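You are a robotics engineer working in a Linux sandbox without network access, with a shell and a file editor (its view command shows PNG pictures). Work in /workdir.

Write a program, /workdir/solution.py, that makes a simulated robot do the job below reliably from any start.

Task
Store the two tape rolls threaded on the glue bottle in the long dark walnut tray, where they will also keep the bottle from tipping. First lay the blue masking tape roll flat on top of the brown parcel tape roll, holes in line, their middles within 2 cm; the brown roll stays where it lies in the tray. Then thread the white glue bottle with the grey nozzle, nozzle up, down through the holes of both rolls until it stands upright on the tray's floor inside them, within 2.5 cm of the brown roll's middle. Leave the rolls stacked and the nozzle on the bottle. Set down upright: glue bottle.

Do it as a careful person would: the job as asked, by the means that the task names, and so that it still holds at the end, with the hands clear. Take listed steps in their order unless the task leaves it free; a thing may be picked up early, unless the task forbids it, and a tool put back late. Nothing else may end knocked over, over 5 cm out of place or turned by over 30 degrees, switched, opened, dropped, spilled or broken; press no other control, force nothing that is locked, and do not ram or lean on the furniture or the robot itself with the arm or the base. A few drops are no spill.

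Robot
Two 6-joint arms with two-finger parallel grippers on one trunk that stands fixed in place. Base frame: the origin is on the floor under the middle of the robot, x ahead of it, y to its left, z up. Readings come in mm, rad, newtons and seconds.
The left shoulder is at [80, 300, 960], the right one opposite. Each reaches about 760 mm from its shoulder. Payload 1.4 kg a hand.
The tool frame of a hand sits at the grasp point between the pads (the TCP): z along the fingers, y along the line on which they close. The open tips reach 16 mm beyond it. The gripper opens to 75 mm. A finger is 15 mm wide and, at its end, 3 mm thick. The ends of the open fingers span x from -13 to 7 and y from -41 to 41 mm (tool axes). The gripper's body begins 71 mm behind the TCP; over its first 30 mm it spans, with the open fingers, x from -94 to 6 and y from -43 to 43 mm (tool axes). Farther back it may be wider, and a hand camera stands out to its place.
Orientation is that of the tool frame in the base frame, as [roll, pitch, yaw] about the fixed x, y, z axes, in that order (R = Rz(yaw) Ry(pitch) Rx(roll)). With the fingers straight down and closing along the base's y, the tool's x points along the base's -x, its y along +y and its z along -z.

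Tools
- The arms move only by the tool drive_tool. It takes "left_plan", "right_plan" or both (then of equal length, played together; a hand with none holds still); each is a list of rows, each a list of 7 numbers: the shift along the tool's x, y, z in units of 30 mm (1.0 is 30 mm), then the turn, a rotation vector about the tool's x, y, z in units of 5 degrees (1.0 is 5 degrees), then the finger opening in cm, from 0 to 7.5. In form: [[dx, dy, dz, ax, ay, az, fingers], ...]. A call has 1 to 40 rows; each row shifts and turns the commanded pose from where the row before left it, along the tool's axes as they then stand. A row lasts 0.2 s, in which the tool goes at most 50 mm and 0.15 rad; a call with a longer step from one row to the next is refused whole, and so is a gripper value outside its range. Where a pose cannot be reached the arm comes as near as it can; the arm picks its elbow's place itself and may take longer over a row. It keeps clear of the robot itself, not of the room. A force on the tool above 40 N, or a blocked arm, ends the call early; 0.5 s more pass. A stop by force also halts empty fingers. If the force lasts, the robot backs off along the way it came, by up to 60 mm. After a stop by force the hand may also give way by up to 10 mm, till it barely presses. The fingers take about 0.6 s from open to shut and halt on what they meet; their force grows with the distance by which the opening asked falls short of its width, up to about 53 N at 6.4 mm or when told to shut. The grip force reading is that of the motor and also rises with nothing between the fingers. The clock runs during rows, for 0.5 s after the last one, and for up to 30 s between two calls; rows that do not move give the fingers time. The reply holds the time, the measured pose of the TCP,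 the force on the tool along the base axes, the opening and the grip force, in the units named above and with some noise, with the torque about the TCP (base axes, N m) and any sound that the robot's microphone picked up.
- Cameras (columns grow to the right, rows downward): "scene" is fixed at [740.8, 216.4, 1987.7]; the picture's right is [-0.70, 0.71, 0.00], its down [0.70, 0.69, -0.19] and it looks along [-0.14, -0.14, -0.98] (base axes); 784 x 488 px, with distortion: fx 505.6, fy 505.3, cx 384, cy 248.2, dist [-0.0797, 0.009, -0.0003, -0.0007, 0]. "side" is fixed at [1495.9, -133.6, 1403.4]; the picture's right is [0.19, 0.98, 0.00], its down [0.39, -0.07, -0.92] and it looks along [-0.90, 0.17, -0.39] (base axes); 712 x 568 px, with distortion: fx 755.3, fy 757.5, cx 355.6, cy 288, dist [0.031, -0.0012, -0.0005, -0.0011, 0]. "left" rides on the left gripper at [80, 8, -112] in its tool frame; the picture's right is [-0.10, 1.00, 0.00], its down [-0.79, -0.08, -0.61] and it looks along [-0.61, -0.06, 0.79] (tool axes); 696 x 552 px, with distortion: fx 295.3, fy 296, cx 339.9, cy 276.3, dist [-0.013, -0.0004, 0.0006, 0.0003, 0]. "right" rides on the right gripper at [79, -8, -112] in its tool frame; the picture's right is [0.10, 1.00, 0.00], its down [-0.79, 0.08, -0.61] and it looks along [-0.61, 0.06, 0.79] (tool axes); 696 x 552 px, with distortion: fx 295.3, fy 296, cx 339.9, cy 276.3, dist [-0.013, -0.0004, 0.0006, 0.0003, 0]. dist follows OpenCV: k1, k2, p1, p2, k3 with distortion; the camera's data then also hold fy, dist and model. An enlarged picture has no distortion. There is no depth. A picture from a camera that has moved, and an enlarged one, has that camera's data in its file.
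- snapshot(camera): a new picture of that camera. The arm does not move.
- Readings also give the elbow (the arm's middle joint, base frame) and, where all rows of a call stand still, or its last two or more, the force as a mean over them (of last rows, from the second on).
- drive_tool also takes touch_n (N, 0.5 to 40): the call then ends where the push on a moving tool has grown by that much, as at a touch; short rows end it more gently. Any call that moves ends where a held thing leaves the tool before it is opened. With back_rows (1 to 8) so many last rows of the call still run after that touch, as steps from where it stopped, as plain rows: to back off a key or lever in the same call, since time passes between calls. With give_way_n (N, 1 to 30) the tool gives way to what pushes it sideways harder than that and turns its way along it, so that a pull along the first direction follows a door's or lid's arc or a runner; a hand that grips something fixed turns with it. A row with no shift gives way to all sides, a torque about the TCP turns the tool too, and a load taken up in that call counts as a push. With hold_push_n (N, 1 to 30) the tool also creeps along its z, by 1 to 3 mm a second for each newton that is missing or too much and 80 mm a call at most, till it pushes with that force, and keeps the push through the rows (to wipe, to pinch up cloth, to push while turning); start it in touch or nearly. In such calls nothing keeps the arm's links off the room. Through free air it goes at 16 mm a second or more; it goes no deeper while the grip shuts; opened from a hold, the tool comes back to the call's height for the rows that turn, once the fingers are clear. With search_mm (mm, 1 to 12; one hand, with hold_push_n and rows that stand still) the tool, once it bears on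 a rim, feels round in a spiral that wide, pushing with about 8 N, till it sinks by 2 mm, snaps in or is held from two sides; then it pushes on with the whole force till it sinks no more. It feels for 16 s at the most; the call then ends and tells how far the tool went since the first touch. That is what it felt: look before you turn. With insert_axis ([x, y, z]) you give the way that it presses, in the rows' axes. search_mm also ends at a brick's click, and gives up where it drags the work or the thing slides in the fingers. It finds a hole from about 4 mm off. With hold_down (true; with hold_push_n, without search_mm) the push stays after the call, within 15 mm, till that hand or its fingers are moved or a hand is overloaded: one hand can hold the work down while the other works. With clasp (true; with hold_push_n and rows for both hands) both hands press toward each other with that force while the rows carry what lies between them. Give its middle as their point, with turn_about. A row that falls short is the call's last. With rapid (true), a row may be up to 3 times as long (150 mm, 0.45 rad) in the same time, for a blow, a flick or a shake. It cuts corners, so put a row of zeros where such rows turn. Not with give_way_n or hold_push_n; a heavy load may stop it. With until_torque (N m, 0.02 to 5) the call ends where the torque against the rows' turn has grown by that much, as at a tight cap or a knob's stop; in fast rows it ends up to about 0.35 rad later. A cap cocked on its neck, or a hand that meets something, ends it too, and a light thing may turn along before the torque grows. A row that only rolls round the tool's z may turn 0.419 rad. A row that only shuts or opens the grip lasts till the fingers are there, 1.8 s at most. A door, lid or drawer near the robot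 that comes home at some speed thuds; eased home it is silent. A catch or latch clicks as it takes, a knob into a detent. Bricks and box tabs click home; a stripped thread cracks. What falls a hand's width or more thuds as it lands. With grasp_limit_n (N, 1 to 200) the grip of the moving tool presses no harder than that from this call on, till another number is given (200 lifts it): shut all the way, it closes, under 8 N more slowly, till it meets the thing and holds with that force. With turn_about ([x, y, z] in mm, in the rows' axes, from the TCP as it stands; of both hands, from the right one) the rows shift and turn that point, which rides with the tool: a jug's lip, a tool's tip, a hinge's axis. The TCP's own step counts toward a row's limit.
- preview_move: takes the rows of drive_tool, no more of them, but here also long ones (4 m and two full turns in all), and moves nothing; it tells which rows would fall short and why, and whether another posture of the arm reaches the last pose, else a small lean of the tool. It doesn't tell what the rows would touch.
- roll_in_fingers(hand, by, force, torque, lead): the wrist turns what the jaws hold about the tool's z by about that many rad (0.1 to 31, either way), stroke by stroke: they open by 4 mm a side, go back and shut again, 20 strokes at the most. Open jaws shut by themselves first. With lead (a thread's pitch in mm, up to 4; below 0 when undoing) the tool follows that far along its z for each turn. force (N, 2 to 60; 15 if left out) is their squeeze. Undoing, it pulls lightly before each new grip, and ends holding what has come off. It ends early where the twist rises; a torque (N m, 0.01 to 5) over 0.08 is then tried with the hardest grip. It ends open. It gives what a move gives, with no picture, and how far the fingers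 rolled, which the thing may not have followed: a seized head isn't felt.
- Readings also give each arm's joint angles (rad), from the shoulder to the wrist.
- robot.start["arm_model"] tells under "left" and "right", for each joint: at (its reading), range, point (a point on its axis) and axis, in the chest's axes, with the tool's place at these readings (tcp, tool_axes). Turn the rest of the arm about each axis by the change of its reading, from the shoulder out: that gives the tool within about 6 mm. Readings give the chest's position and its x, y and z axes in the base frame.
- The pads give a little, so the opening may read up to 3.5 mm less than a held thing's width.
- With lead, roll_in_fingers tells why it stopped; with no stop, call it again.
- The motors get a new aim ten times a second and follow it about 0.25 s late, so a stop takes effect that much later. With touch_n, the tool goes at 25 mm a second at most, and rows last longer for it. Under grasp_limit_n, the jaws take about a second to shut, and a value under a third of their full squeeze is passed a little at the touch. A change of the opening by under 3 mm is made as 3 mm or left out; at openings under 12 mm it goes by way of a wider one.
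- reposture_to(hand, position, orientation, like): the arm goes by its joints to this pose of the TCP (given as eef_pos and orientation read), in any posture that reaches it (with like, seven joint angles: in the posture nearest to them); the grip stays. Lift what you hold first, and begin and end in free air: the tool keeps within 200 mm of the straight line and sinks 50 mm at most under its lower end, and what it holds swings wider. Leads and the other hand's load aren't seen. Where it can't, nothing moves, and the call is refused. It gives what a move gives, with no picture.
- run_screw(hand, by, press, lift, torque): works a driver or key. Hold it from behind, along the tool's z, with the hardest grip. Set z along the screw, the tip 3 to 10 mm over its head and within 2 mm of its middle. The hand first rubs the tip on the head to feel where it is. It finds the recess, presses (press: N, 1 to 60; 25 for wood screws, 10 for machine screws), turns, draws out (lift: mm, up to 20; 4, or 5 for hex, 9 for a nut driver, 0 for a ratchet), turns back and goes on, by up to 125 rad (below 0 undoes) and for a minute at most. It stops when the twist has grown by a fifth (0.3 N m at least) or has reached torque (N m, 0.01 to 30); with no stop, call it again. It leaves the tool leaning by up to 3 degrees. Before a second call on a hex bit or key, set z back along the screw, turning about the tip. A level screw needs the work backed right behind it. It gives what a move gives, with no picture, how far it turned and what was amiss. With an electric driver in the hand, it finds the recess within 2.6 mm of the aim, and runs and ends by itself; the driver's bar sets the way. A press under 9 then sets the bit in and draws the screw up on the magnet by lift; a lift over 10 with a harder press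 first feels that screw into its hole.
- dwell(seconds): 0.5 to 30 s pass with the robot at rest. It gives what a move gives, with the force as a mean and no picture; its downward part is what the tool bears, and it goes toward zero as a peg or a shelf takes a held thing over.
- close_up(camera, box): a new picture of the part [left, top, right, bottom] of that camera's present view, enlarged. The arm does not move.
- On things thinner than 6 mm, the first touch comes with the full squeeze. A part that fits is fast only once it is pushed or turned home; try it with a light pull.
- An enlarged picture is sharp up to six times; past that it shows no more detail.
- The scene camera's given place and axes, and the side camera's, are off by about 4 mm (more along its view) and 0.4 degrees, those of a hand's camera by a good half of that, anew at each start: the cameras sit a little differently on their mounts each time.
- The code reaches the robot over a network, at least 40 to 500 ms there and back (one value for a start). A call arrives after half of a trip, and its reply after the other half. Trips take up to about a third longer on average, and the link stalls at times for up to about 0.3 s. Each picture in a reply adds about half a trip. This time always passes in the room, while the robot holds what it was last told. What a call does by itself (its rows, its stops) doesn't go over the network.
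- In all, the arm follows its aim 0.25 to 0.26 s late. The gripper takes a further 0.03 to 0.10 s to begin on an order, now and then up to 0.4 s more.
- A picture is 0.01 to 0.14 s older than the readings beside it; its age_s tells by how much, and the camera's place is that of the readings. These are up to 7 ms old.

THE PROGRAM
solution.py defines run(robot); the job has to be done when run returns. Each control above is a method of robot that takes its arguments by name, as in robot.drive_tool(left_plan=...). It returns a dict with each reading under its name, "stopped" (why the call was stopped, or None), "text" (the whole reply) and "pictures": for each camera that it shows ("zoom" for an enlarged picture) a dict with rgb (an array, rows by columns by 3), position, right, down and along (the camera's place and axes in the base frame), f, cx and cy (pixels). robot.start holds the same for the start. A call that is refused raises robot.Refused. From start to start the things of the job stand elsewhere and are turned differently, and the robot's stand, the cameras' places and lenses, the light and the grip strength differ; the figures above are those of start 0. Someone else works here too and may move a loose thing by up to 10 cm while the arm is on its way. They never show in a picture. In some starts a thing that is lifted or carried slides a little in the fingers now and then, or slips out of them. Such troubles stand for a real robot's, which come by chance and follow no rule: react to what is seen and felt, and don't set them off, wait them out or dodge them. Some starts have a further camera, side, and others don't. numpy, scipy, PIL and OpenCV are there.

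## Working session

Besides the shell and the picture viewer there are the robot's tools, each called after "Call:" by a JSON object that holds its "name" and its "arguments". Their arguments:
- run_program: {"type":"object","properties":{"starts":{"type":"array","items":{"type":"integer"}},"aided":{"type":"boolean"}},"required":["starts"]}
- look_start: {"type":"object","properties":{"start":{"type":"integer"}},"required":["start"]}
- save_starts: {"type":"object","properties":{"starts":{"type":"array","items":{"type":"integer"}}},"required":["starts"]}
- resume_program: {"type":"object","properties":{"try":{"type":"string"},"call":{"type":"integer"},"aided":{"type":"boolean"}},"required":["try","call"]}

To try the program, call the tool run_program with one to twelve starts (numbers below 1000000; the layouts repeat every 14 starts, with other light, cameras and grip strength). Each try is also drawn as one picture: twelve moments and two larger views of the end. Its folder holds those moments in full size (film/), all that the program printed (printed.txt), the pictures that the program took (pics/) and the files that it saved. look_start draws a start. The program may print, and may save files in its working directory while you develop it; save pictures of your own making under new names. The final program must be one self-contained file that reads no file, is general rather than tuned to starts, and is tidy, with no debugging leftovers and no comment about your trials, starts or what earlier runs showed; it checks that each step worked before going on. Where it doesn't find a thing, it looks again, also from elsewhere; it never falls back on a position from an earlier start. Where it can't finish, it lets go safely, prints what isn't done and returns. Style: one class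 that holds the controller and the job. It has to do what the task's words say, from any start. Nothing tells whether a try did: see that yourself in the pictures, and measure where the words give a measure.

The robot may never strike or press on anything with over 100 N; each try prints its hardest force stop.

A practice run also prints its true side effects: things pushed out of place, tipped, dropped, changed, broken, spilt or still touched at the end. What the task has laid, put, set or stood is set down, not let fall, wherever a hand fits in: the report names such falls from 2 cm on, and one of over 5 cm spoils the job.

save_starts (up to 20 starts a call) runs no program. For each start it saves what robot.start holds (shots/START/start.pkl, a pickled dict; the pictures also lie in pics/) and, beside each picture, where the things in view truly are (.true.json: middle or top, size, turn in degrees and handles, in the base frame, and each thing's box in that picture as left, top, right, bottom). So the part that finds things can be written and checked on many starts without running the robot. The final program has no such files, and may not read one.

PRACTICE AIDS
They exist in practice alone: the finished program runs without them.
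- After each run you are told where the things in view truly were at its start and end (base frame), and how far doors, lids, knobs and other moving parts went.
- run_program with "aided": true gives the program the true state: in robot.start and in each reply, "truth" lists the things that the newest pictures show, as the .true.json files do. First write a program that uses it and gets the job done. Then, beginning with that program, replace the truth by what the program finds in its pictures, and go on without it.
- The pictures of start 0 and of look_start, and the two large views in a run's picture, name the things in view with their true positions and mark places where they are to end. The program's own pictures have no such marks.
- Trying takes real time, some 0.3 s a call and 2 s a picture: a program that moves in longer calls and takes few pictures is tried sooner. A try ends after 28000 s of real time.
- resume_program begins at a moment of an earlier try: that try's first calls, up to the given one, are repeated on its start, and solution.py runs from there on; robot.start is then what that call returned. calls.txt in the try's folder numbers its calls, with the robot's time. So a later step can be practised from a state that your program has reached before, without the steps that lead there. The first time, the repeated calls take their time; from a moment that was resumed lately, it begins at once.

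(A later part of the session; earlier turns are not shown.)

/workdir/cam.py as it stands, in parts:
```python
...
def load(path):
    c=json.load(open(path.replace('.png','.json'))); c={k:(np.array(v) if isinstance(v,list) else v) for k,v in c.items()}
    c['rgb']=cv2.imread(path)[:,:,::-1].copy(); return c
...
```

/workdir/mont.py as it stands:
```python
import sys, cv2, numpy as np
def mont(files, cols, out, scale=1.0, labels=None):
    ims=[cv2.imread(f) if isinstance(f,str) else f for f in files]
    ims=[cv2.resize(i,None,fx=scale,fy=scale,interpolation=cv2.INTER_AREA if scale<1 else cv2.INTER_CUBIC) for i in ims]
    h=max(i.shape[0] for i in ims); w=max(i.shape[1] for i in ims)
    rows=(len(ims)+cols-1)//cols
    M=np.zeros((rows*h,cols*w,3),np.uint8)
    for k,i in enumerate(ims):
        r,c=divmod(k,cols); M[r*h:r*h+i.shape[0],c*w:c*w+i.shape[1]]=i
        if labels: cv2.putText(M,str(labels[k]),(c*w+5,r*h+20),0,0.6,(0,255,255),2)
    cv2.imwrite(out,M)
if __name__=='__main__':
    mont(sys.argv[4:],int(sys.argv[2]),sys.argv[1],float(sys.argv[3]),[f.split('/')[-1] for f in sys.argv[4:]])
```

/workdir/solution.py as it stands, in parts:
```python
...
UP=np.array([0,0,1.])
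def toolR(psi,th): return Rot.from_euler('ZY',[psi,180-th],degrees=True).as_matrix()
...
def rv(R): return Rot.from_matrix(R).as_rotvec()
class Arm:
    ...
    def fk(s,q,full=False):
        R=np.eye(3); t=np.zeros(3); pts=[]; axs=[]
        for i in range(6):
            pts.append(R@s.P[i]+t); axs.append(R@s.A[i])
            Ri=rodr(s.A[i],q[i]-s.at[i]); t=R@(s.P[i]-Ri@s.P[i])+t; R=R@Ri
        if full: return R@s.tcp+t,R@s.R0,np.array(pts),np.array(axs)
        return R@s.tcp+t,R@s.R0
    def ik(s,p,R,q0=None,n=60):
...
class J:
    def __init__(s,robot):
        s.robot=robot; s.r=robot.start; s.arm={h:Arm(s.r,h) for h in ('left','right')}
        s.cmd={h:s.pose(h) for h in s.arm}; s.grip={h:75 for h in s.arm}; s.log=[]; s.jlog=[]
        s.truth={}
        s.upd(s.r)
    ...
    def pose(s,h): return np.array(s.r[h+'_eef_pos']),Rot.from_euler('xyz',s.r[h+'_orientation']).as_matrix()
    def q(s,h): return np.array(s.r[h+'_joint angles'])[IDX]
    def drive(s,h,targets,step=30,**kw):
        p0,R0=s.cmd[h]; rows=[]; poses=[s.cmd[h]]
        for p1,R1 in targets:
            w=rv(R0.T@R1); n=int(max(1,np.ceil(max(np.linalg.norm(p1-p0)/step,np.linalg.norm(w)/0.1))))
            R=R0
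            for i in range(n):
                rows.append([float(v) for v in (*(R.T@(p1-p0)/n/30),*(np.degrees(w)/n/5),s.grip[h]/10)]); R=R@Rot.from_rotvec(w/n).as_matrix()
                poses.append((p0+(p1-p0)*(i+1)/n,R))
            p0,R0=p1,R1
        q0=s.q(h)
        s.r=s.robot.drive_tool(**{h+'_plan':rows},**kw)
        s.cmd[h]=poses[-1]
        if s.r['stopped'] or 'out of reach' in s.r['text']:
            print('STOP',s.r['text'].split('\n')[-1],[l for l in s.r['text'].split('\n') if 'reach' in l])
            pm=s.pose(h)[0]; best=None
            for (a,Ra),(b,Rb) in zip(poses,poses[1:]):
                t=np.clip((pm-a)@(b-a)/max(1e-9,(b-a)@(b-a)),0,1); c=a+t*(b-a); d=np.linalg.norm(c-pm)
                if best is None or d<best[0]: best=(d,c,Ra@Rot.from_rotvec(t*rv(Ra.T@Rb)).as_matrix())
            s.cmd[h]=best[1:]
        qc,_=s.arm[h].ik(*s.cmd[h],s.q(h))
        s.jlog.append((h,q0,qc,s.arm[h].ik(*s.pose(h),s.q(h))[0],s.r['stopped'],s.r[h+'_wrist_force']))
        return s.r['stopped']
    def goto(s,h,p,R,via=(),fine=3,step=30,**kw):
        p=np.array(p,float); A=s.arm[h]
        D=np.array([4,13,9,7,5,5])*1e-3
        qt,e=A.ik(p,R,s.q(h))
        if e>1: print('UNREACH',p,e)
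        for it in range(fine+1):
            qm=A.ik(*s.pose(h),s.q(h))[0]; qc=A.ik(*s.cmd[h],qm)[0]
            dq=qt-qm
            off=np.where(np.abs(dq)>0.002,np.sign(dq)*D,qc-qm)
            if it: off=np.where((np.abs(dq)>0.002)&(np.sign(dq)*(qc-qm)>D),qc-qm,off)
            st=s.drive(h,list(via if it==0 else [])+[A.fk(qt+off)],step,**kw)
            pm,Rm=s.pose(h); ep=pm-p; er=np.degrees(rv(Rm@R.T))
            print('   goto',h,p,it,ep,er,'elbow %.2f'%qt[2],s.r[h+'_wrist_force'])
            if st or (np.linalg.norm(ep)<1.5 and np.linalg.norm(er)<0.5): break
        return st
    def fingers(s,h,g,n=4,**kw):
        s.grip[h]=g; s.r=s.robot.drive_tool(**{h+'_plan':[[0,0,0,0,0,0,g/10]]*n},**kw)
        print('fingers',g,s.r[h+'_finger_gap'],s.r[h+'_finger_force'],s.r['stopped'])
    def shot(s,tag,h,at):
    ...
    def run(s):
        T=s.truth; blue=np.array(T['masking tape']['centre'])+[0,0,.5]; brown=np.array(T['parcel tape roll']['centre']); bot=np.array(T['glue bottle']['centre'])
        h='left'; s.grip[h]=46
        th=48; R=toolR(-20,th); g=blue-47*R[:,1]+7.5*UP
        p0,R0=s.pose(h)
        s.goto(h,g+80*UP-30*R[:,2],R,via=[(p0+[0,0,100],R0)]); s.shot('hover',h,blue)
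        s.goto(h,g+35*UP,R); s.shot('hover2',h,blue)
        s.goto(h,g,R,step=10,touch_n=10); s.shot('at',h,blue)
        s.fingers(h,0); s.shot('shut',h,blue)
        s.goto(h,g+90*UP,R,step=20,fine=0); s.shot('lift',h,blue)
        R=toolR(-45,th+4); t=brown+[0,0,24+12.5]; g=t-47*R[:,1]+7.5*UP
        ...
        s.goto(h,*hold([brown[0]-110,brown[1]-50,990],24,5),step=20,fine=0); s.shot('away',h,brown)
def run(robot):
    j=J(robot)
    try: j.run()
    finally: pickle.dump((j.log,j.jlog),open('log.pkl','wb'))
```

View /workdir/view/a.png

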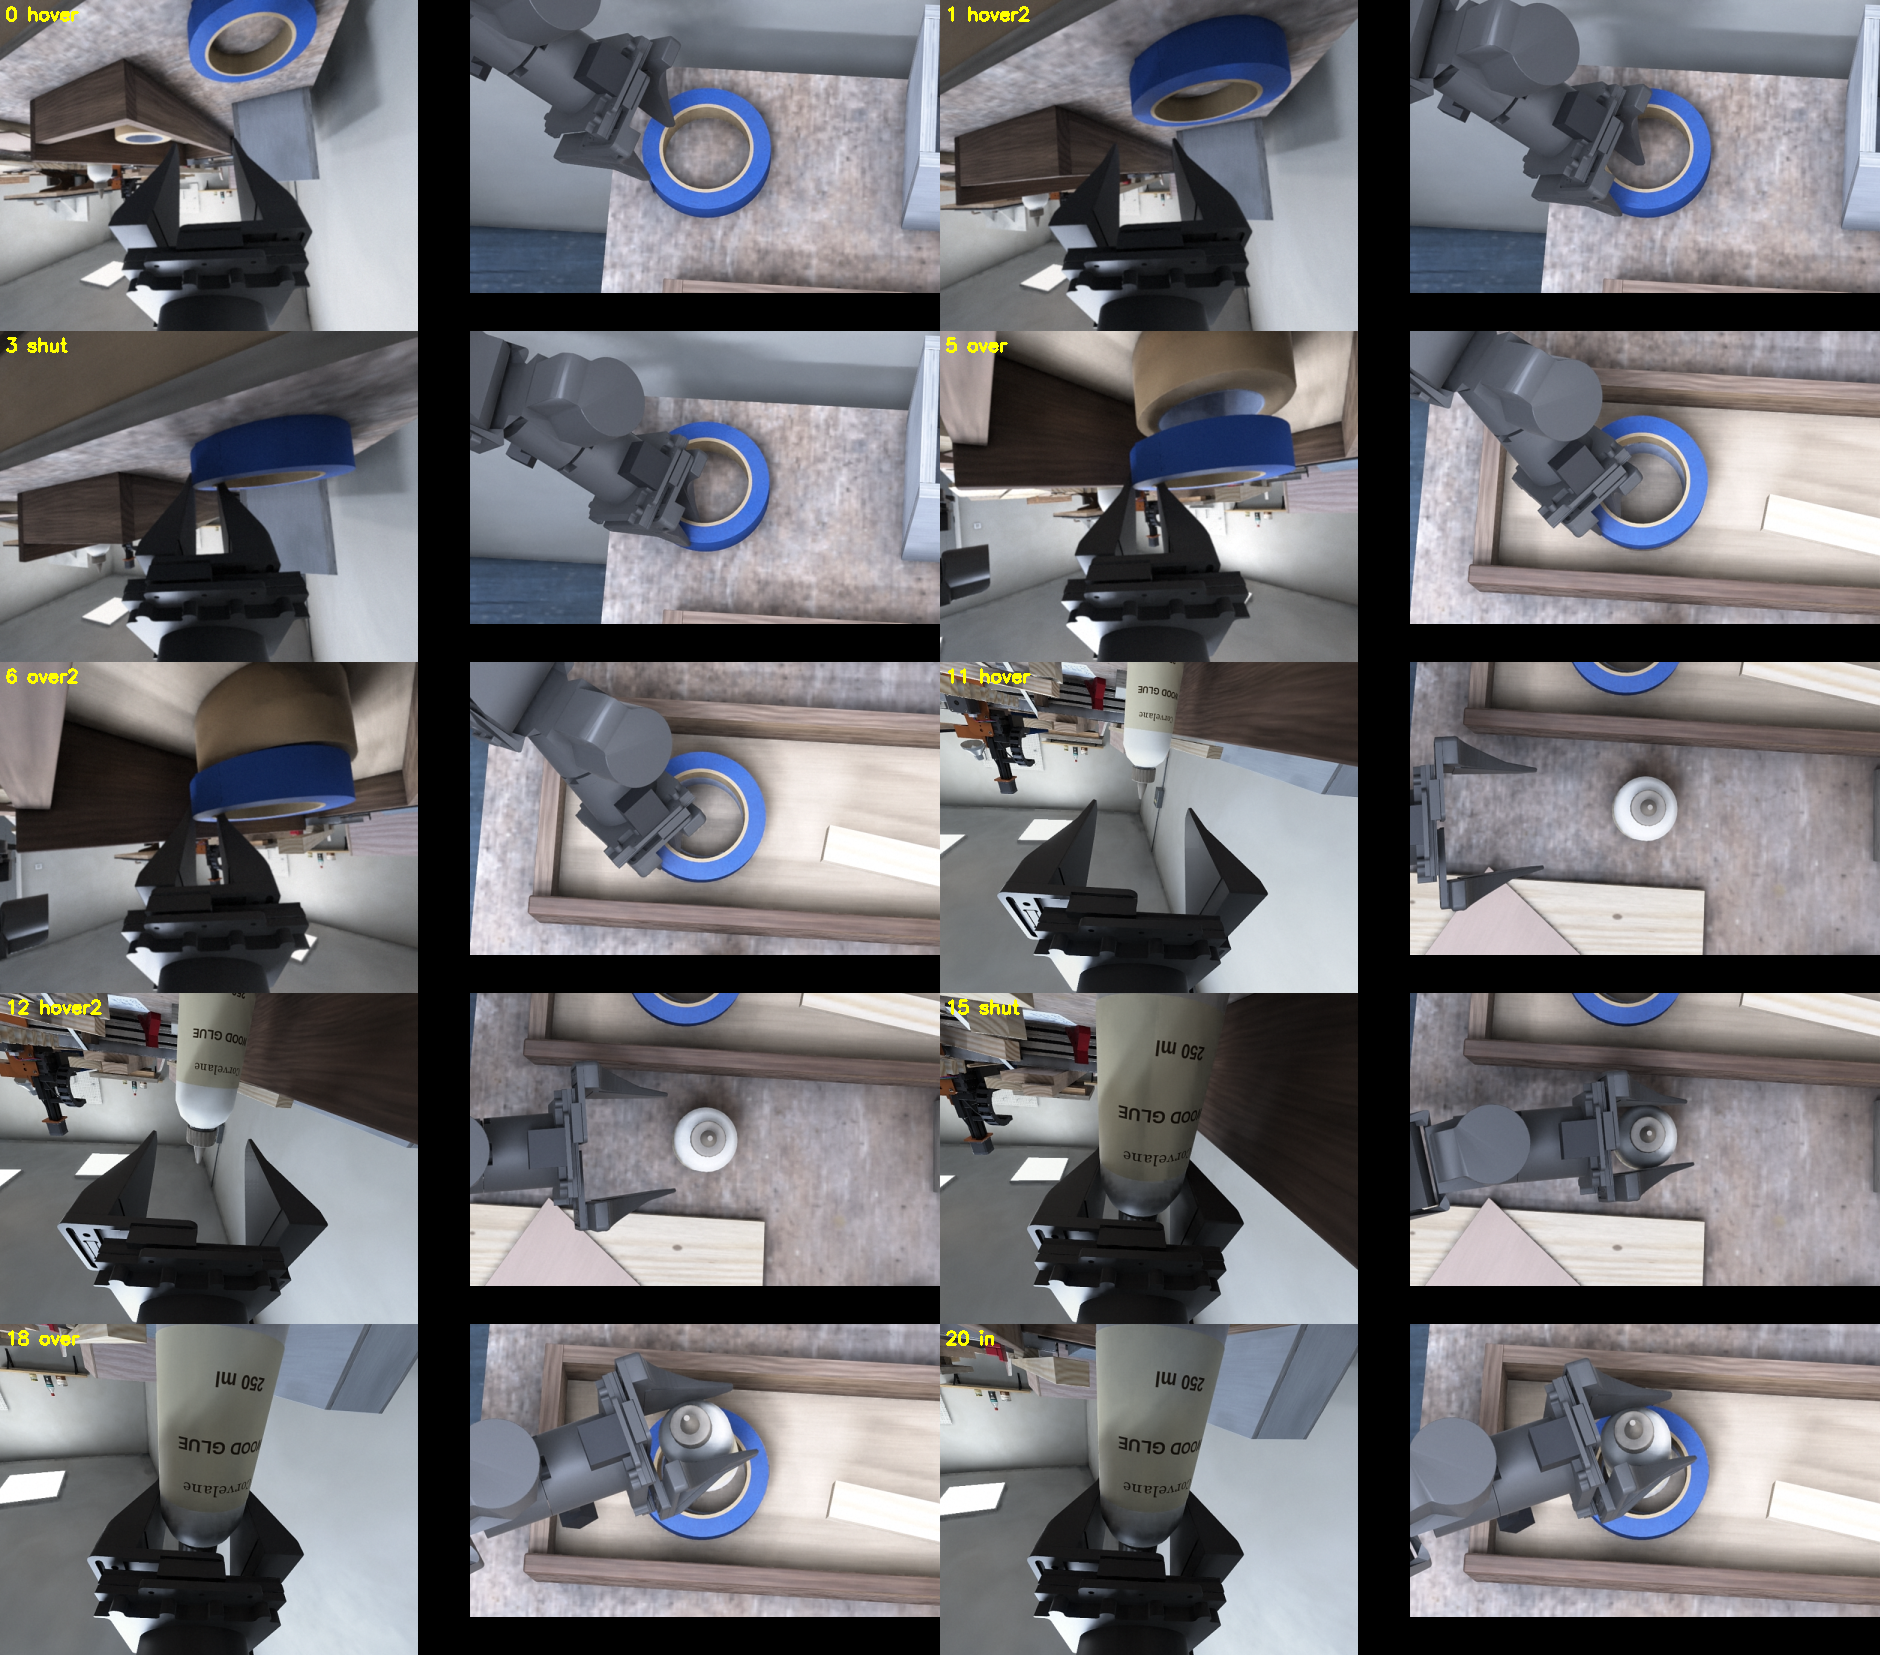

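```bash
cd /workdir
python3 - <<'E'
s=open('solution.py').read()
a=s.index('    def goto('); b=s.index('    def fingers(')
s=s[:a]+'''    def aim(s,h,q,way,push=0):
        p,R,pts,axs=s.arm[h].fk(q,True); w,at=s.load[h]
        tau=np.cross(axs,p+R@at-pts)@UP*(w-push)
        return q+tau/(1000*np.array([80,80,80,12,12,12]))+way*FR+s.trim[h]
    def goto(s,h,p,R,via=(),fine=3,step=30,push=0,learn=True,**kw):
        p=np.array(p,float); A=s.arm[h]
        for it in range(fine+1):
            qm=A.ik(*s.pose(h),s.q(h))[0]; q=qm; T=[]
            for pp,RR in list(via if it==0 else [])+[(p,R)]:
                qt,e=A.ik(np.array(pp,float),RR,q)
                if e>1: print('UNREACH',pp,e)
                way=np.clip((qt-q)/0.003,-1,1); q=qt
                T.append(A.fk(s.aim(h,qt,way,push)))
            st=s.drive(h,T,step,**kw)
            pm,Rm=s.pose(h); ep=pm-p; er=np.degrees(rv(Rm@R.T))
            if learn and not st:
                s.trim[h]+=np.clip(0.6*(qt-A.ik(pm,Rm,qt)[0]),-.02,.02)
            print('   goto',h,p,it,ep,er,'elbow %.2f'%qt[2],(s.trim[h]*1e3).round())
            if st or (np.linalg.norm(ep)<2 and np.linalg.norm(er)<0.7): break
        return st
'''+s[b:]
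s=s.replace("s.truth={}","s.truth={}; s.load={h:(0,np.zeros(3)) for h in s.arm}; s.trim={h:np.zeros(6) for h in s.arm}")
s=s.replace("UP=np","FR=np.array([4,13,9,7,5,5])*1e-3\nUP=np")
s=s.replace("s.r['stopped'],s.r[h+'_wrist_force']))","s.r['stopped'],s.load[h]))")
a=s.index("        h='left'; s.grip"); b=s.index('def run(robot)')
s=s[:a]+'''        s.shot('start','left',brown); s.shot('start','left',blue); s.shot('start','right',bot)
        h='left'; s.grip[h]=46
        th=48; R=toolR(-20,th); g=blue-47*R[:,1]+7.5*UP
        p0,R0=s.pose(h)
        s.goto(h,g+70*UP-30*R[:,2],R,via=[(p0+[0,0,100],R0)]); s.shot('hover',h,blue)
        s.goto(h,g+35*UP,R); s.shot('hover2',h,blue)
        s.goto(h,g,R,step=10); s.shot('at',h,blue)
        s.fingers(h,0); s.shot('shut',h,blue)
        s.load[h]=(1.0,np.array([5,47,5.]))
        s.goto(h,g+90*UP,R,step=20,fine=0); s.shot('lift',h,blue)
        R=toolR(-45,th+4); t=brown+[0,0,24+12.5]; g=t-47*R[:,1]+7.5*UP
        s.goto(h,g+30*UP,R,step=20); s.shot('over',h,t)
        R=toolR(-45,th+1)
        s.goto(h,g+12*UP,R,step=20); s.shot('over2',h,t)
        s.load[h]=(0,np.zeros(3))
        s.goto(h,g-3*UP,R,step=5,fine=0,push=1,learn=False); s.shot('down',h,t)
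        s.goto(h,*s.pose(h),fine=0,learn=False)
        s.fingers(h,40); s.shot('open',h,t)
        R=toolR(-45,th+6)
        s.goto(h,g+50*UP,R,fine=0,step=15)
        s.goto(h,[420,280,1000],toolR(-10,40),fine=0); s.shot('away',h,t)
        s.r=s.robot.reposture_to(hand=h,position=[400,280,950],orientation=[float(v) for v in Rot.from_matrix(toolR(-10,30)).as_euler('xyz')]); s.cmd[h]=(np.array([400,280,950.]),toolR(-10,30))
        print('repost',s.pose(h)[0],s.r['t'],s.r['text'].split('\\n')[-1])
        s.goto(h,[420,280,1000],toolR(-10,40),fine=0);s.goto(h,[420,280,950],toolR(-10,40),fine=0)
        h='right'; th=80; d=30; hh=106; psi=9; s.grip[h]=69
        R=toolR(psi,th); g=np.array([bot[0],bot[1],860+hh])+d*R[:,2]; fw=np.array([np.cos(np.radians(psi)),np.sin(np.radians(psi)),0])
        p0,R0=s.pose(h)
        s.goto(h,g+50*UP-130*fw,R,via=[(p0+[0,0,110],R0),(np.array([450,-250,1050.]),toolR(psi,50))]); s.shot('hover',h,bot)
        s.goto(h,g+35*UP-70*fw,R); s.shot('hover2',h,bot)
        s.goto(h,g+20*UP,R,step=15); s.shot('hover3',h,bot)
        s.goto(h,g,R,step=10); s.shot('at',h,bot)
        s.fingers(h,0); s.shot('shut',h,bot)
        s.load[h]=(2.8,np.array([35,0,-24.]))
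        s.goto(h,g+30*UP,R,step=15); s.shot('lift0',h,bot)
        def hold(foot,psi,tilt):
            R=toolR(psi,th+tilt); ax=R@toolR(psi,th).T@UP
            return np.array(foot)+hh*ax+d*R[:,2],R
        s.goto(h,*hold([bot[0],bot[1],975],psi,8),step=20); s.shot('lift',h,bot)
        s.goto(h,*hold([brown[0],brown[1],975],24,8),step=20); s.shot('over',h,brown)
        s.goto(h,*hold([brown[0],brown[1],950],24,6),step=20); s.shot('over2',h,brown)
        st=s.goto(h,*hold([brown[0],brown[1],910],24,3),step=10,fine=1); s.shot('in',h,brown)
        st=s.goto(h,*hold([brown[0],brown[1],880],24,0),step=10,fine=1); s.shot('in2',h,brown)
        s.load[h]=(0,np.zeros(3))
        s.goto(h,*hold([brown[0],brown[1],863],24,0),step=5,push=1,learn=False,fine=0); s.shot('down',h,brown)
        s.goto(h,*s.pose(h),fine=0,learn=False)
        s.fingers(h,75); s.shot('open',h,brown)
        s.goto(h,*hold([brown[0],brown[1],950],24,5),step=15,fine=0); s.shot('up',h,brown)
        s.goto(h,*hold([brown[0]-110,brown[1]-50,990],24,5),step=20,fine=0); s.shot('away',h,brown)
'''+s[b:]
s=s.replace("    finally: pickle.dump((j.log,j.jlog),open('log.pkl','wb'))","    finally: pickle.dump((j.log,j.jlog),open('log.pkl','wb')); open('out.txt','w').write(buf.getvalue())").replace("    j=J(robot)\n    try: j.run()","    import io,contextlib\n    buf=io.StringIO()\n    j=J(robot)\n    try:\n        with contextlib.redirect_stdout(buf): j.run()")
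open('solution.py','w').write(s)
E
```

```text
(no output)
```

Call:
{"name": "run_program", "arguments": {"starts": [0,8,2,11], "aided": true}}

```text
start 0: the program ran to its end; ended at 77 s after 105 calls; force stops 0; side effects: none; picture: runs/005_start0/film.png
truly, at the start (base frame, mm): masking tape middle [540.0, 316.0, 872.0], turned 53.0 degrees; parcel tape roll middle [658.0, 82.0, 890.0], turned 0.0 degrees; glue bottle middle [623.0, -67.0, 934.0], turned 106.0 degrees; walnut tray middle [758.0, 82.0, 909.0], turned 0.0 degrees; thin lath middle [564.0, -372.0, 866.0], turned 5.0 degrees; fibreboard offcut middle [561.0, -250.0, 884.0], turned 66.0 degrees; short plank middle [602.0, -188.0, 871.0], turned 0.0 degrees; spruce slat middle [602.0, -420.0, 865.0], turned 13.0 degrees; stained rail middle [652.0, -328.0, 871.0], turned 0.0 degrees; inner runner rail middle [645.0, -370.0, 892.0], slid to 0.0 (shut 0.0, open 140.0); drawer runner middle [646.0, -370.0, 891.0], turned -21.0 degrees; tapered strip middle [608.0, -480.0, 869.0], turned 6.0 degrees; glue nozzle cap middle [623.0, -67.0, 1016.0], turned 106.0 degrees; clipped box side middle [763.0, -528.0, 902.0], turned -3.0 degrees
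truly, at the end (base frame, mm): masking tape middle [661.0, 83.0, 926.0], turned 24.0 degrees; parcel tape roll middle [658.0, 82.0, 890.0], turned 0.0 degrees; glue bottle middle [654.0, 85.0, 940.0], turned 121.0 degrees; walnut tray middle [758.0, 82.0, 908.0], turned 0.0 degrees; glue nozzle cap middle [654.0, 85.0, 1022.0], turned 121.0 degrees; short plank middle [602.0, -188.0, 871.0], turned 0.0 degrees; fibreboard offcut middle [561.0, -250.0, 884.0], turned 66.0 degrees; stained rail middle [652.0, -328.0, 871.0], turned 0.0 degrees
truly, parts that move: inner runner rail slides from 0 (shut) to 140 (open) mm: 0 at the start, 0 to 0 on the way, 0 at the end

start 8: the program ran to its end; ended at 117 s after 109 calls; force stops 0; side effects: none; picture: runs/005_start8/film.png
truly, at the start (base frame, mm): masking tape middle [600.0, 306.0, 872.0], turned -5.0 degrees; parcel tape roll middle [658.0, 32.0, 890.0], turned 0.0 degrees; glue bottle middle [600.0, -134.0, 934.0], turned 5.0 degrees; walnut tray middle [758.0, 32.0, 909.0], turned 0.0 degrees; fibreboard offcut middle [561.0, -300.0, 884.0], turned 66.0 degrees; thin lath middle [564.0, -422.0, 866.0], turned 5.0 degrees; short plank middle [602.0, -238.0, 871.0], turned 0.0 degrees; spruce slat middle [602.0, -470.0, 865.0], turned 13.0 degrees; stained rail middle [652.0, -378.0, 871.0], turned 0.0 degrees; inner runner rail middle [645.0, -420.0, 892.0], slid to 0.0 (shut 0.0, open 140.0); drawer runner middle [646.0, -420.0, 891.0], turned -21.0 degrees; glue nozzle cap middle [600.0, -134.0, 1016.0], turned 5.0 degrees; tapered strip middle [608.0, -530.0, 869.0], turned 6.0 degrees; squat block middle [735.0, -450.0, 873.0], turned 90.0 degrees; pine block middle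 [810.0, -473.0, 883.0], turned 0.0 degrees
truly, at the end (base frame, mm): masking tape middle [655.0, 33.0, 926.0], turned -30.0 degrees; parcel tape roll middle [658.0, 32.0, 890.0], turned 0.0 degrees; glue bottle middle [659.0, 35.0, 940.0], turned 20.0 degrees; walnut tray middle [758.0, 32.0, 908.0], turned 0.0 degrees; glue nozzle cap middle [659.0, 35.0, 1022.0], turned 20.0 degrees; short plank middle [602.0, -238.0, 871.0], turned 0.0 degrees; fibreboard offcut middle [561.0, -300.0, 884.0], turned 66.0 degrees; stained rail middle [652.0, -378.0, 871.0], turned 0.0 degrees
truly, parts that move: inner runner rail slides from 0 (shut) to 140 (open) mm: 0 at the start, 0 to 0 on the way, 0 at the end

start 2: the program ran to its end; ended at 117 s after 105 calls; force stops 0; side effects: none; picture: runs/005_start2/film.png
truly, at the start (base frame, mm): masking tape middle [605.0, 236.0, 872.0], turned 158.0 degrees; parcel tape roll middle [658.0, 32.0, 890.0], turned 0.0 degrees; glue bottle middle [619.0, -113.0, 934.0], turned -167.0 degrees; walnut tray middle [758.0, 32.0, 909.0], turned 0.0 degrees; fibreboard offcut middle [561.0, -300.0, 884.0], turned 66.0 degrees; thin lath middle [564.0, -422.0, 866.0], turned 5.0 degrees; short plank middle [602.0, -238.0, 871.0], turned 0.0 degrees; spruce slat middle [602.0, -470.0, 865.0], turned 13.0 degrees; stained rail middle [652.0, -378.0, 871.0], turned 0.0 degrees; inner runner rail middle [645.0, -420.0, 892.0], slid to 0.0 (shut 0.0, open 140.0); drawer runner middle [646.0, -420.0, 891.0], turned -21.0 degrees; glue nozzle cap middle [619.0, -113.0, 1016.0], turned -167.0 degrees; tapered strip middle [608.0, -530.0, 869.0], turned 6.0 degrees; squat block middle [735.0, -450.0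, 873.0], turned 90.0 degrees; pine block middle [810.0, -473.0, 883.0], turned 0.0 degrees
truly, at the end (base frame, mm): masking tape middle [658.0, 36.0, 926.0], turned 133.0 degrees; parcel tape roll middle [658.0, 32.0, 890.0], turned 0.0 degrees; glue bottle middle [656.0, 35.0, 940.0], turned -154.0 degrees; walnut tray middle [758.0, 32.0, 908.0], turned 0.0 degrees; glue nozzle cap middle [656.0, 35.0, 1022.0], turned -154.0 degrees; short plank middle [602.0, -238.0, 871.0], turned 0.0 degrees; fibreboard offcut middle [561.0, -300.0, 884.0], turned 66.0 degrees; stained rail middle [652.0, -378.0, 871.0], turned 0.0 degrees
truly, parts that move: inner runner rail slides from 0 (shut) to 140 (open) mm: 0 at the start, 0 to 0 on the way, 0 at the end

start 11: the program ran to its end; ended at 83 s after 105 calls; force stops 0; side effects: none; picture: runs/005_start11/film.png
truly, at the start (base frame, mm): masking tape middle [579.0, 264.0, 872.0], turned 150.0 degrees; parcel tape roll middle [658.0, 32.0, 890.0], turned 0.0 degrees; glue bottle middle [690.0, -137.0, 934.0], turned 70.0 degrees; walnut tray middle [758.0, 32.0, 909.0], turned 0.0 degrees; fibreboard offcut middle [561.0, -300.0, 884.0], turned 66.0 degrees; thin lath middle [564.0, -422.0, 866.0], turned 5.0 degrees; short plank middle [602.0, -238.0, 871.0], turned 0.0 degrees; stained rail middle [652.0, -378.0, 871.0], turned 0.0 degrees; spruce slat middle [602.0, -470.0, 865.0], turned 13.0 degrees; inner runner rail middle [645.0, -420.0, 892.0], slid to 0.0 (shut 0.0, open 140.0); drawer runner middle [646.0, -420.0, 891.0], turned -21.0 degrees; tapered strip middle [608.0, -530.0, 869.0], turned 6.0 degrees; glue nozzle cap middle [690.0, -137.0, 1016.0], turned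 70.0 degrees; squat block middle [735.0, -450.0, 873.0], turned 90.0 degrees; pine block middle [810.0, -473.0, 883.0], turned 0.0 degrees
truly, at the end (base frame, mm): masking tape middle [659.0, 30.0, 926.0], turned 125.0 degrees; parcel tape roll middle [658.0, 32.0, 890.0], turned 0.0 degrees; glue bottle middle [660.0, 30.0, 940.0], turned 86.0 degrees; walnut tray middle [758.0, 32.0, 908.0], turned 0.0 degrees; glue nozzle cap middle [660.0, 30.0, 1022.0], turned 86.0 degrees; short plank middle [602.0, -238.0, 871.0], turned 0.0 degrees; fibreboard offcut middle [561.0, -300.0, 884.0], turned 66.0 degrees; stained rail middle [652.0, -378.0, 871.0], turned 0.0 degrees
truly, parts that move: inner runner rail slides from 0 (shut) to 140 (open) mm: 0 at the start, 0 to 0 on the way, 0 at the end
```

```bash
cd /workdir; cp solution.py aided_v1.py; cat > l1.py <<'E'
import pickle,sys,numpy as np
np.set_printoptions(precision=0,suppress=True,linewidth=200)
runs=sys.argv[1:]
logs=[pickle.load(open(r+'/log.pkl','rb'))[0] for r in runs]
for k in range(3,len(logs[0])):
    out=[]
    for log in logs:
        l=log[k]; T=l['truth']; p,R=l['pose']
        if l['hand']=='left':
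            c=np.array(T['masking tape']['centre']); v=R.T@(c-p); out.append('%4.0f%4.0f%4.0f t%d z%.0f     '%(*v,T['masking tape']['tilt'],c[2]))
        else:
            c=np.array(T['glue bottle']['centre']); a=np.array(T['glue nozzle cap']['centre'])-c; a=np.degrees(R.T@a/np.linalg.norm(a))
            out.append('%4.0f%4.0f%4.0f a%4.1f %5.1f z%4.0f'%(*(R.T@(c-p)),a[1],a[2],c[2]))
    print('%2d %-7s'%(k,logs[0][k]['tag']),' | '.join(out))
E
python3 l1.py runs/005_start{0,8,2,11}; grep -v -e SHOT -e "in tool" runs/005_start8/out.txt | cut -c4-130 | sed 's/  */ /g; s/goto //; s/elbow//'
```

```text
 3 hover     57  47  81 t0 z872      |   59  47  82 t0 z872      |   59  47  81 t0 z872      |   57  47  81 t0 z872     
 4 hover2    31  47  28 t0 z872      |   33  47  30 t0 z872      |   31  46  28 t0 z872      |   32  46  29 t0 z872     
 5 at         8  47   5 t0 z872      |    8  46   6 t0 z872      |    7  48   6 t0 z872      |    6  48   5 t0 z872     
 6 shut       5  46   5 t0 z873      |    8  45   5 t0 z873      |    6  48   5 t0 z873      |    5  47   4 t1 z873     
 7 lift       7  46   6 t2 z960      |   10  44   6 t2 z953      |    7  46   5 t1 z958      |    6  44   6 t1 z962     
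 8 over       9  50   8 t8 z952      |   12  43   7 t4 z957      |    9  49   5 t4 z955      |    6  44   6 t4 z954     
 9 over2      8  49   8 t5 z935      |   12  46   6 t0 z932      |    9  49   5 t1 z937      |    7  46   6 t1 z938     
10 down       7  49   7 t6 z932      |   10  45   5 t1 z927      |    9  50   5 t1 z927      |    6  47   6 t1 z927     
11 open      12  49  13 t0 z926      |   10  45   7 t0 z926      |    9  48   6 t0 z926      |    6  45   8 t0 z926     
12 away    -160-154 235 t0 z926      | -156-204 233 t0 z926      | -159-200 238 t0 z926      | -155-208 240 t0 z926     
13 hover     57   2 112 a-0.2 -10.1 z 934 |   59   0 112 a-0.0  -9.7 z 934 |   58   1 112 a-0.3 -10.0 z 934 |   56  -1 113 a-0.2 -10.1 z 934
14 hover2    54   1  52 a-0.2  -9.8 z 934 |   52   1  51 a-0.2 -10.0 z 934 |   53  -1  51 a-0.0 -10.1 z 934 |   54  -1  51 a 0.1 -10.0 z 934
15 hover3    52  -1 -21 a 0.1 -10.0 z 934 |   51   0 -20 a-0.3  -9.7 z 934 |   51  -0 -21 a 0.0 -10.1 z 934 |   50  -0 -20 a-0.0 -10.1 z 934
16 at        30  -0 -24 a-0.0 -10.2 z 934 |   31  -1 -24 a 0.1 -10.2 z 934 |   39  -0 -27 a 0.3  -8.5 z 934 |   30   0 -25 a-0.1  -9.9 z 934
17 shut      30   3 -24 a 2.1 -10.8 z 935 |   31   2 -24 a 1.2 -10.7 z 934 |   36   3 -27 a 0.1  -9.2 z 934 |   31  -0 -25 a 1.2  -9.6 z 934
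18 lift0     31   3 -24 a 2.5 -10.3 z 965 |   32   1 -25 a 0.8  -9.9 z 964 |   39   3 -26 a 0.0 -10.0 z 957 |   34  -2 -24 a 2.2 -10.0 z 962
19 lift      27   5 -25 a 2.8 -10.0 z1054 |   31   1 -23 a 0.6 -10.4 z1049 |   38   1 -26 a 0.3  -9.8 z1042 |   34  -2 -25 a 2.7  -9.9 z1045
20 over      27   9 -26 a 3.0 -10.4 z1054 |   32   6 -24 a 1.1  -9.8 z1048 |   39   2 -26 a-0.5  -9.1 z1042 |   34  -2 -25 a 1.9  -9.6 z1047
21 over2     33   9 -27 a 3.2  -9.7 z1021 |   32   5 -24 a 1.0 -10.0 z1023 |   40   5 -27 a-0.1  -9.0 z1015 |   34  -2 -24 a 2.3  -9.9 z1020
22 in        34   7 -27 a 3.4  -9.6 z 982 |   35   5 -23 a 0.7 -10.0 z 980 |   41   5 -26 a-0.2  -9.1 z 972 |   34  -1 -24 a 1.9  -9.3 z 981
23 in2       35   7 -27 a 3.1 -10.0 z 951 |   34   5 -24 a 1.3  -9.5 z 951 |   40   5 -26 a-0.3  -9.1 z 949 |   33  -1 -24 a 2.0  -9.5 z 952
24 down      32   7 -29 a 3.2  -8.3 z 941 |   32   4 -24 a 1.7  -9.1 z 940 |   37   3 -26 a 0.0  -8.8 z 940 |   31  -2 -25 a 2.7  -9.4 z 941
25 open      34   4 -29 a 0.5  -8.5 z 940 |   33   3 -24 a-0.0  -8.8 z 940 |   39   4 -26 a 0.0  -8.6 z 940 |   33  -4 -24 a 0.6  -9.6 z 940
26 up       105   6 -15 a-0.2  -5.7 z 940 |  105   4 -11 a-0.5  -5.3 z 940 |  103   3 -11 a-0.3  -6.3 z 940 |  104  -2  -8 a 0.0  -6.4 z 940
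27 away     133   6 114 a 0.1  -6.0 z 940 |  149   3 113 a 0.0  -4.4 z 940 |  142   7 113 a 0.1  -5.0 z 940 |  139  -2 114 a 0.0  -5.4 z 940
left [563. 269.5 970.1] 0 [ 0.3 -0.5 8.6] [ 0.2 -0.8 0.1]  1.62 [-2. 8. 5. -5. -3. 0.]
left [563. 269.5 970.1] 1 [-1.1 0.5 -7.6] [-0. 0.7 0. ]  1.62 [-1. 3. -1. -0. -3. 0.]
left [563. 269.5 970.1] 2 [-0.9 0. -2.4] [-0.1 0.7 -0. ]  1.62 [-0. -1. 2. -7. -2. 0.]
left [563. 269.5 970.1] 3 [ 1.1 -0.1 0.5] [-0. -0.2 -0. ]  1.62 [-0. -2. 3. -5. -2. 0.]
left [583.9 261.8 915. ] 0 [-0.8 1.2 -1.9] [ 0. 0.1 -0. ]  1.66 [ 1. -2. -0. -3. -0. 2.]
left [583.9 261.8 915. ] 1 [0.1 0.2 1.3] [-0.1 -0.1 0. ]  1.66 [ 2. -1. -0. -3. 1. 1.]
left [583.9 261.8 880. ] 0 [1.2 0.3 2.1] [ 0.1 -0.5 -0. ]  1.73 [ 2. 1. -1. 1. 0. 2.]
left [583.9 261.8 880. ] 1 [1.3 1. 2.5] [-0.1 -0.4 0.2]  1.73 [ 3. 3. -0. 3. 1. 2.]
left [583.9 261.8 880. ] 2 [1.1 0.2 2.1] [-0.1 -0.4 -0. ]  1.73 [ 4. 5. -0. 5. 2. 1.]
left [583.9 261.8 880. ] 3 [1.2 0.4 1.9] [ 0.1 -0.4 0.2]  1.73 [ 4. 6. 0. 7. -0. 1.]
gers 0 19.1 59.1 None
left [583.9 261.8 970. ] 0 [-1.8 -1.3 -5.9] [-0.1 1.1 -0.1]  1.51 [ 2. 1. 0. 2. 0. -0.]
left [624.8 -1.2 964. ] 0 [-1.4 -2.4 -1.3] [-0.4 0.3 0.2]  0.72 [ 0. 2. -5. 7. 0. -7.]
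left [624.8 -1.2 964. ] 1 [0. 1. 4.2] [ 0.2 -0.1 -0.2]  0.73 [ 1. -1. 10. -7. 1. -3.]
left [624.8 -1.2 964. ] 2 [-1.5 -1.3 -8.9] [ 0.4 0.6 -0.2]  0.72 [-1. -5. 1. -2. -0. -2.]
left [624.8 -1.2 964. ] 3 [-0.1 1.1 6.5] [-0.2 -0.2 -0. ]  0.72 [ 0. -2. 9. -10. 2. -2.]
left [624.8 -1.2 946. ] 0 [1. 0. 2.5] [-0. -0.5 0.2]  0.63 [ 0. 2. 6. -6. -1. -2.]
left [624.8 -1.2 946. ] 1 [-0.7 -0.5 -1.2] [-0.1 0.2 -0.1]  0.63 [ 0. 3. 1. -3. 2. -3.]
left [624.8 -1.2 931. ] 0 [0.2 0.6 6.6] [-0.2 -0.8 0. ]  0.72 [ 0. 3. 1. -3. 2. -3.]
left [625. -0.6 937.6] 0 [0.3 0.8 1.5] [-0.2 -0.3 0. ]  0.74 [ 0. 3. 1. -3. 2. -3.]
gers 40 40.0 0.0 None
left [624.8 -1.2 984. ] 0 [ 0.5 1. -2. ] [0. 0.6 0.2]  0.72 [ 1. -4. 12. -11. 2. -5.]
left [ 420. 280. 1000.] 0 [ 3.1 -0.1 0.8] [-0.1 -0.8 0.1]  1.97 [ 2. -4. 10. -1. 2. -7.]
ost [403.6 280.4 954.5] 52.1 chest axes: [[1.0, 0.0, 0.0], [0.0, 1.0, 0.0], [0.0, 0.0, 1.0]]
left [ 420. 280. 1000.] 0 [-1.9 1. 0.5] [ 0.1 -0.1 -0.4]  1.97 [ 4. 1. 6. -1. 5. -1.]
left [420. 280. 950.] 0 [-2. 0. -5.4] [ 0.3 0.9 -0. ]  2.14 [ 2. -5. 3. -2. 2. 0.]
right [ 500.8 -149.7 1010.8] 0 [ 0.9 1.1 -2.6] [ 0.3 0.3 -0.1]  2.33 [-1. -6. 2. 0. -2. -5.]
right [ 500.8 -149.7 1010.8] 1 [-0.1 -0.4 2. ] [-0. -0.2 0.2]  2.33 [ 0. -3. 2. -0. 2. -2.]
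right [ 500.8 -149.7 1010.8] 2 [0.1 0.3 0.2] [ 0. -0.2 -0.2]  2.33 [-1. -4. 1. 4. -1. -2.]
right [ 560. -140.3 995.8] 0 [ 0.5 -1.3 -1.8] [-0.1 0.6 0.1]  2.13 [ 2. -5. 4. -4. 2. -3.]
right [ 560. -140.3 995.8] 1 [-0.9 -0.7 -1.5] [-0.2 0. 0.1]  2.13 [ 2. -4. -0. -1. 4. -1.]
right [ 629.2 -129.4 980.8] 0 [-0.9 -0.2 0.5] [-0.2 -0.3 -0.3]  1.82 [ 1. -3. -4. 4. -2. 1.]
right [ 629.2 -129.4 960.8] 0 [-0.6 0.6 -0.6] [ 0.1 0.3 -0. ]  1.85 [-0. -2. -3. -1. -2. -1.]
gers 0 50.4 59.1 None
right [ 629.2 -129.4 990.8] 0 [1. 0.3 5.5] [ 0.2 -1. -0.1]  1.81 [-1. 0. -3. 7. -4. 0.]
right [ 629.2 -129.4 990.8] 1 [0.4 1. 2.7] [ 0.2 -0.3 0.4]  1.81 [-0. 2. -2. 8. 0. 0.]
right [ 629.2 -129.4 990.8] 2 [0.1 0.2 2. ] [ 0. -0.2 0.1]  1.81 [ 0. 3. -1. 8. 2. 1.]
right [ 629.2 -129.4 990.8] 3 [ 0.4 -0.3 0.4] [ 0.1 0. -0.1]  1.81 [ 1. 3. 0. 7. 2. -1.]
right [ 615. -131.6 1078.9] 0 [-1.8 -0.7 -7.3] [-0.5 0.7 0.1]  1.81 [ 1. 3. -9. 9. 3. 1.]
right [ 615. -131.6 1078.9] 1 [ 1.4 -0.4 2.5] [ 0.2 0.1 -0.1]  1.81 [ 2. 2. -1. 0. 2. -1.]
right [ 615. -131.6 1078.9] 2 [0.7 0.9 2.6] [ 0. -0.3 -0. ]  1.81 [ 1. 2. 3. -0. 1. -0.]
right [ 615. -131.6 1078.9] 3 [ 0.4 -0.5 -0. ] [ 0. -0. -0.1]  1.81 [ 1. 1. 4. -0. 1. -0.]
right [ 671.9 38.2 1078.9] 0 [-3.4 0.9 3.4] [ 0.1 -0.3 0.2]  1.06 [-1. 10. -7. 4. 2. 1.]
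right [ 671.9 38.2 1078.9] 1 [ 0.2 -1.4 0.6] [-0. -0.1 -0.3]  1.06 [ -0. 12. -10. 7. -1. 2.]
right [ 675.2 39.7 1053.3] 0 [-1. 0.9 2.4] [ 0.4 -0.4 0.2]  1.07 [ -1. 15. -15. 14. 1. -0.]
right [ 675.2 39.7 1053.3] 1 [-0.1 -0.7 -0.5] [-0.1 0.3 -0.1]  1.07 [ -1. 16. -14. 9. 1. -1.]
right [ 680.1 41.9 1012.2] 0 [-0.2 1. -0.5] [0.1 0.3 0. ]  1.07 [ -2. 14. -10. 5. 0. -3.]
right [685. 44. 980.8] 0 [ 0.3 -0.3 -0.8] [-0.1 0.1 0. ]  1.03 [-1. 13. -9. 3. 1. -3.]
right [685. 44. 963.8] 0 [0.8 0.5 4.4] [ 0.5 -0.8 0.1]  1.06 [-1. 13. -9. 3. 1. -3.]
right [685.8 44.5 968.2] 0 [0.5 0.2 0.6] [ 0.2 -0.2 -0.1]  1.06 [-1. 13. -9. 3. 1. -3.]
gers 75 74.9 0.0 None
right [ 676.9 40.4 1053. ] 0 [ 2. 0.2 -9.1] [-0.6 0.1 0.1]  1.03 [ -0. 4. -11. 10. 3. 1.]
right [ 566.9 -9.6 1093. ] 0 [0.7 0.1 4.7] [ 0.3 -0.5 0.1]  1.70 [ 1. 5. -7. 12. 5. 2.]
```

```bash
cd /workdir
cat > v2.py <<'E'
import pickle,sys
from mont import *
ims=[];lab=[]
for r in (0,8,2,11):
    log,jl=pickle.load(open(f'runs/005_start{r}/log.pkl','rb'))
    for i in (0,2,8,21):
        a=log[i]['scene']['rgb'][:,:,::-1]; h,w=a.shape[:2]
        ims.append(a[h//2-200:h//2+200,w//2-220:w//2+220].copy()); lab.append(f"{r} {log[i]['tag']}")
mont(ims,4,'view/a.png',0.9,lab)
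E
python3 v2.py
```

```text
(no output)
```

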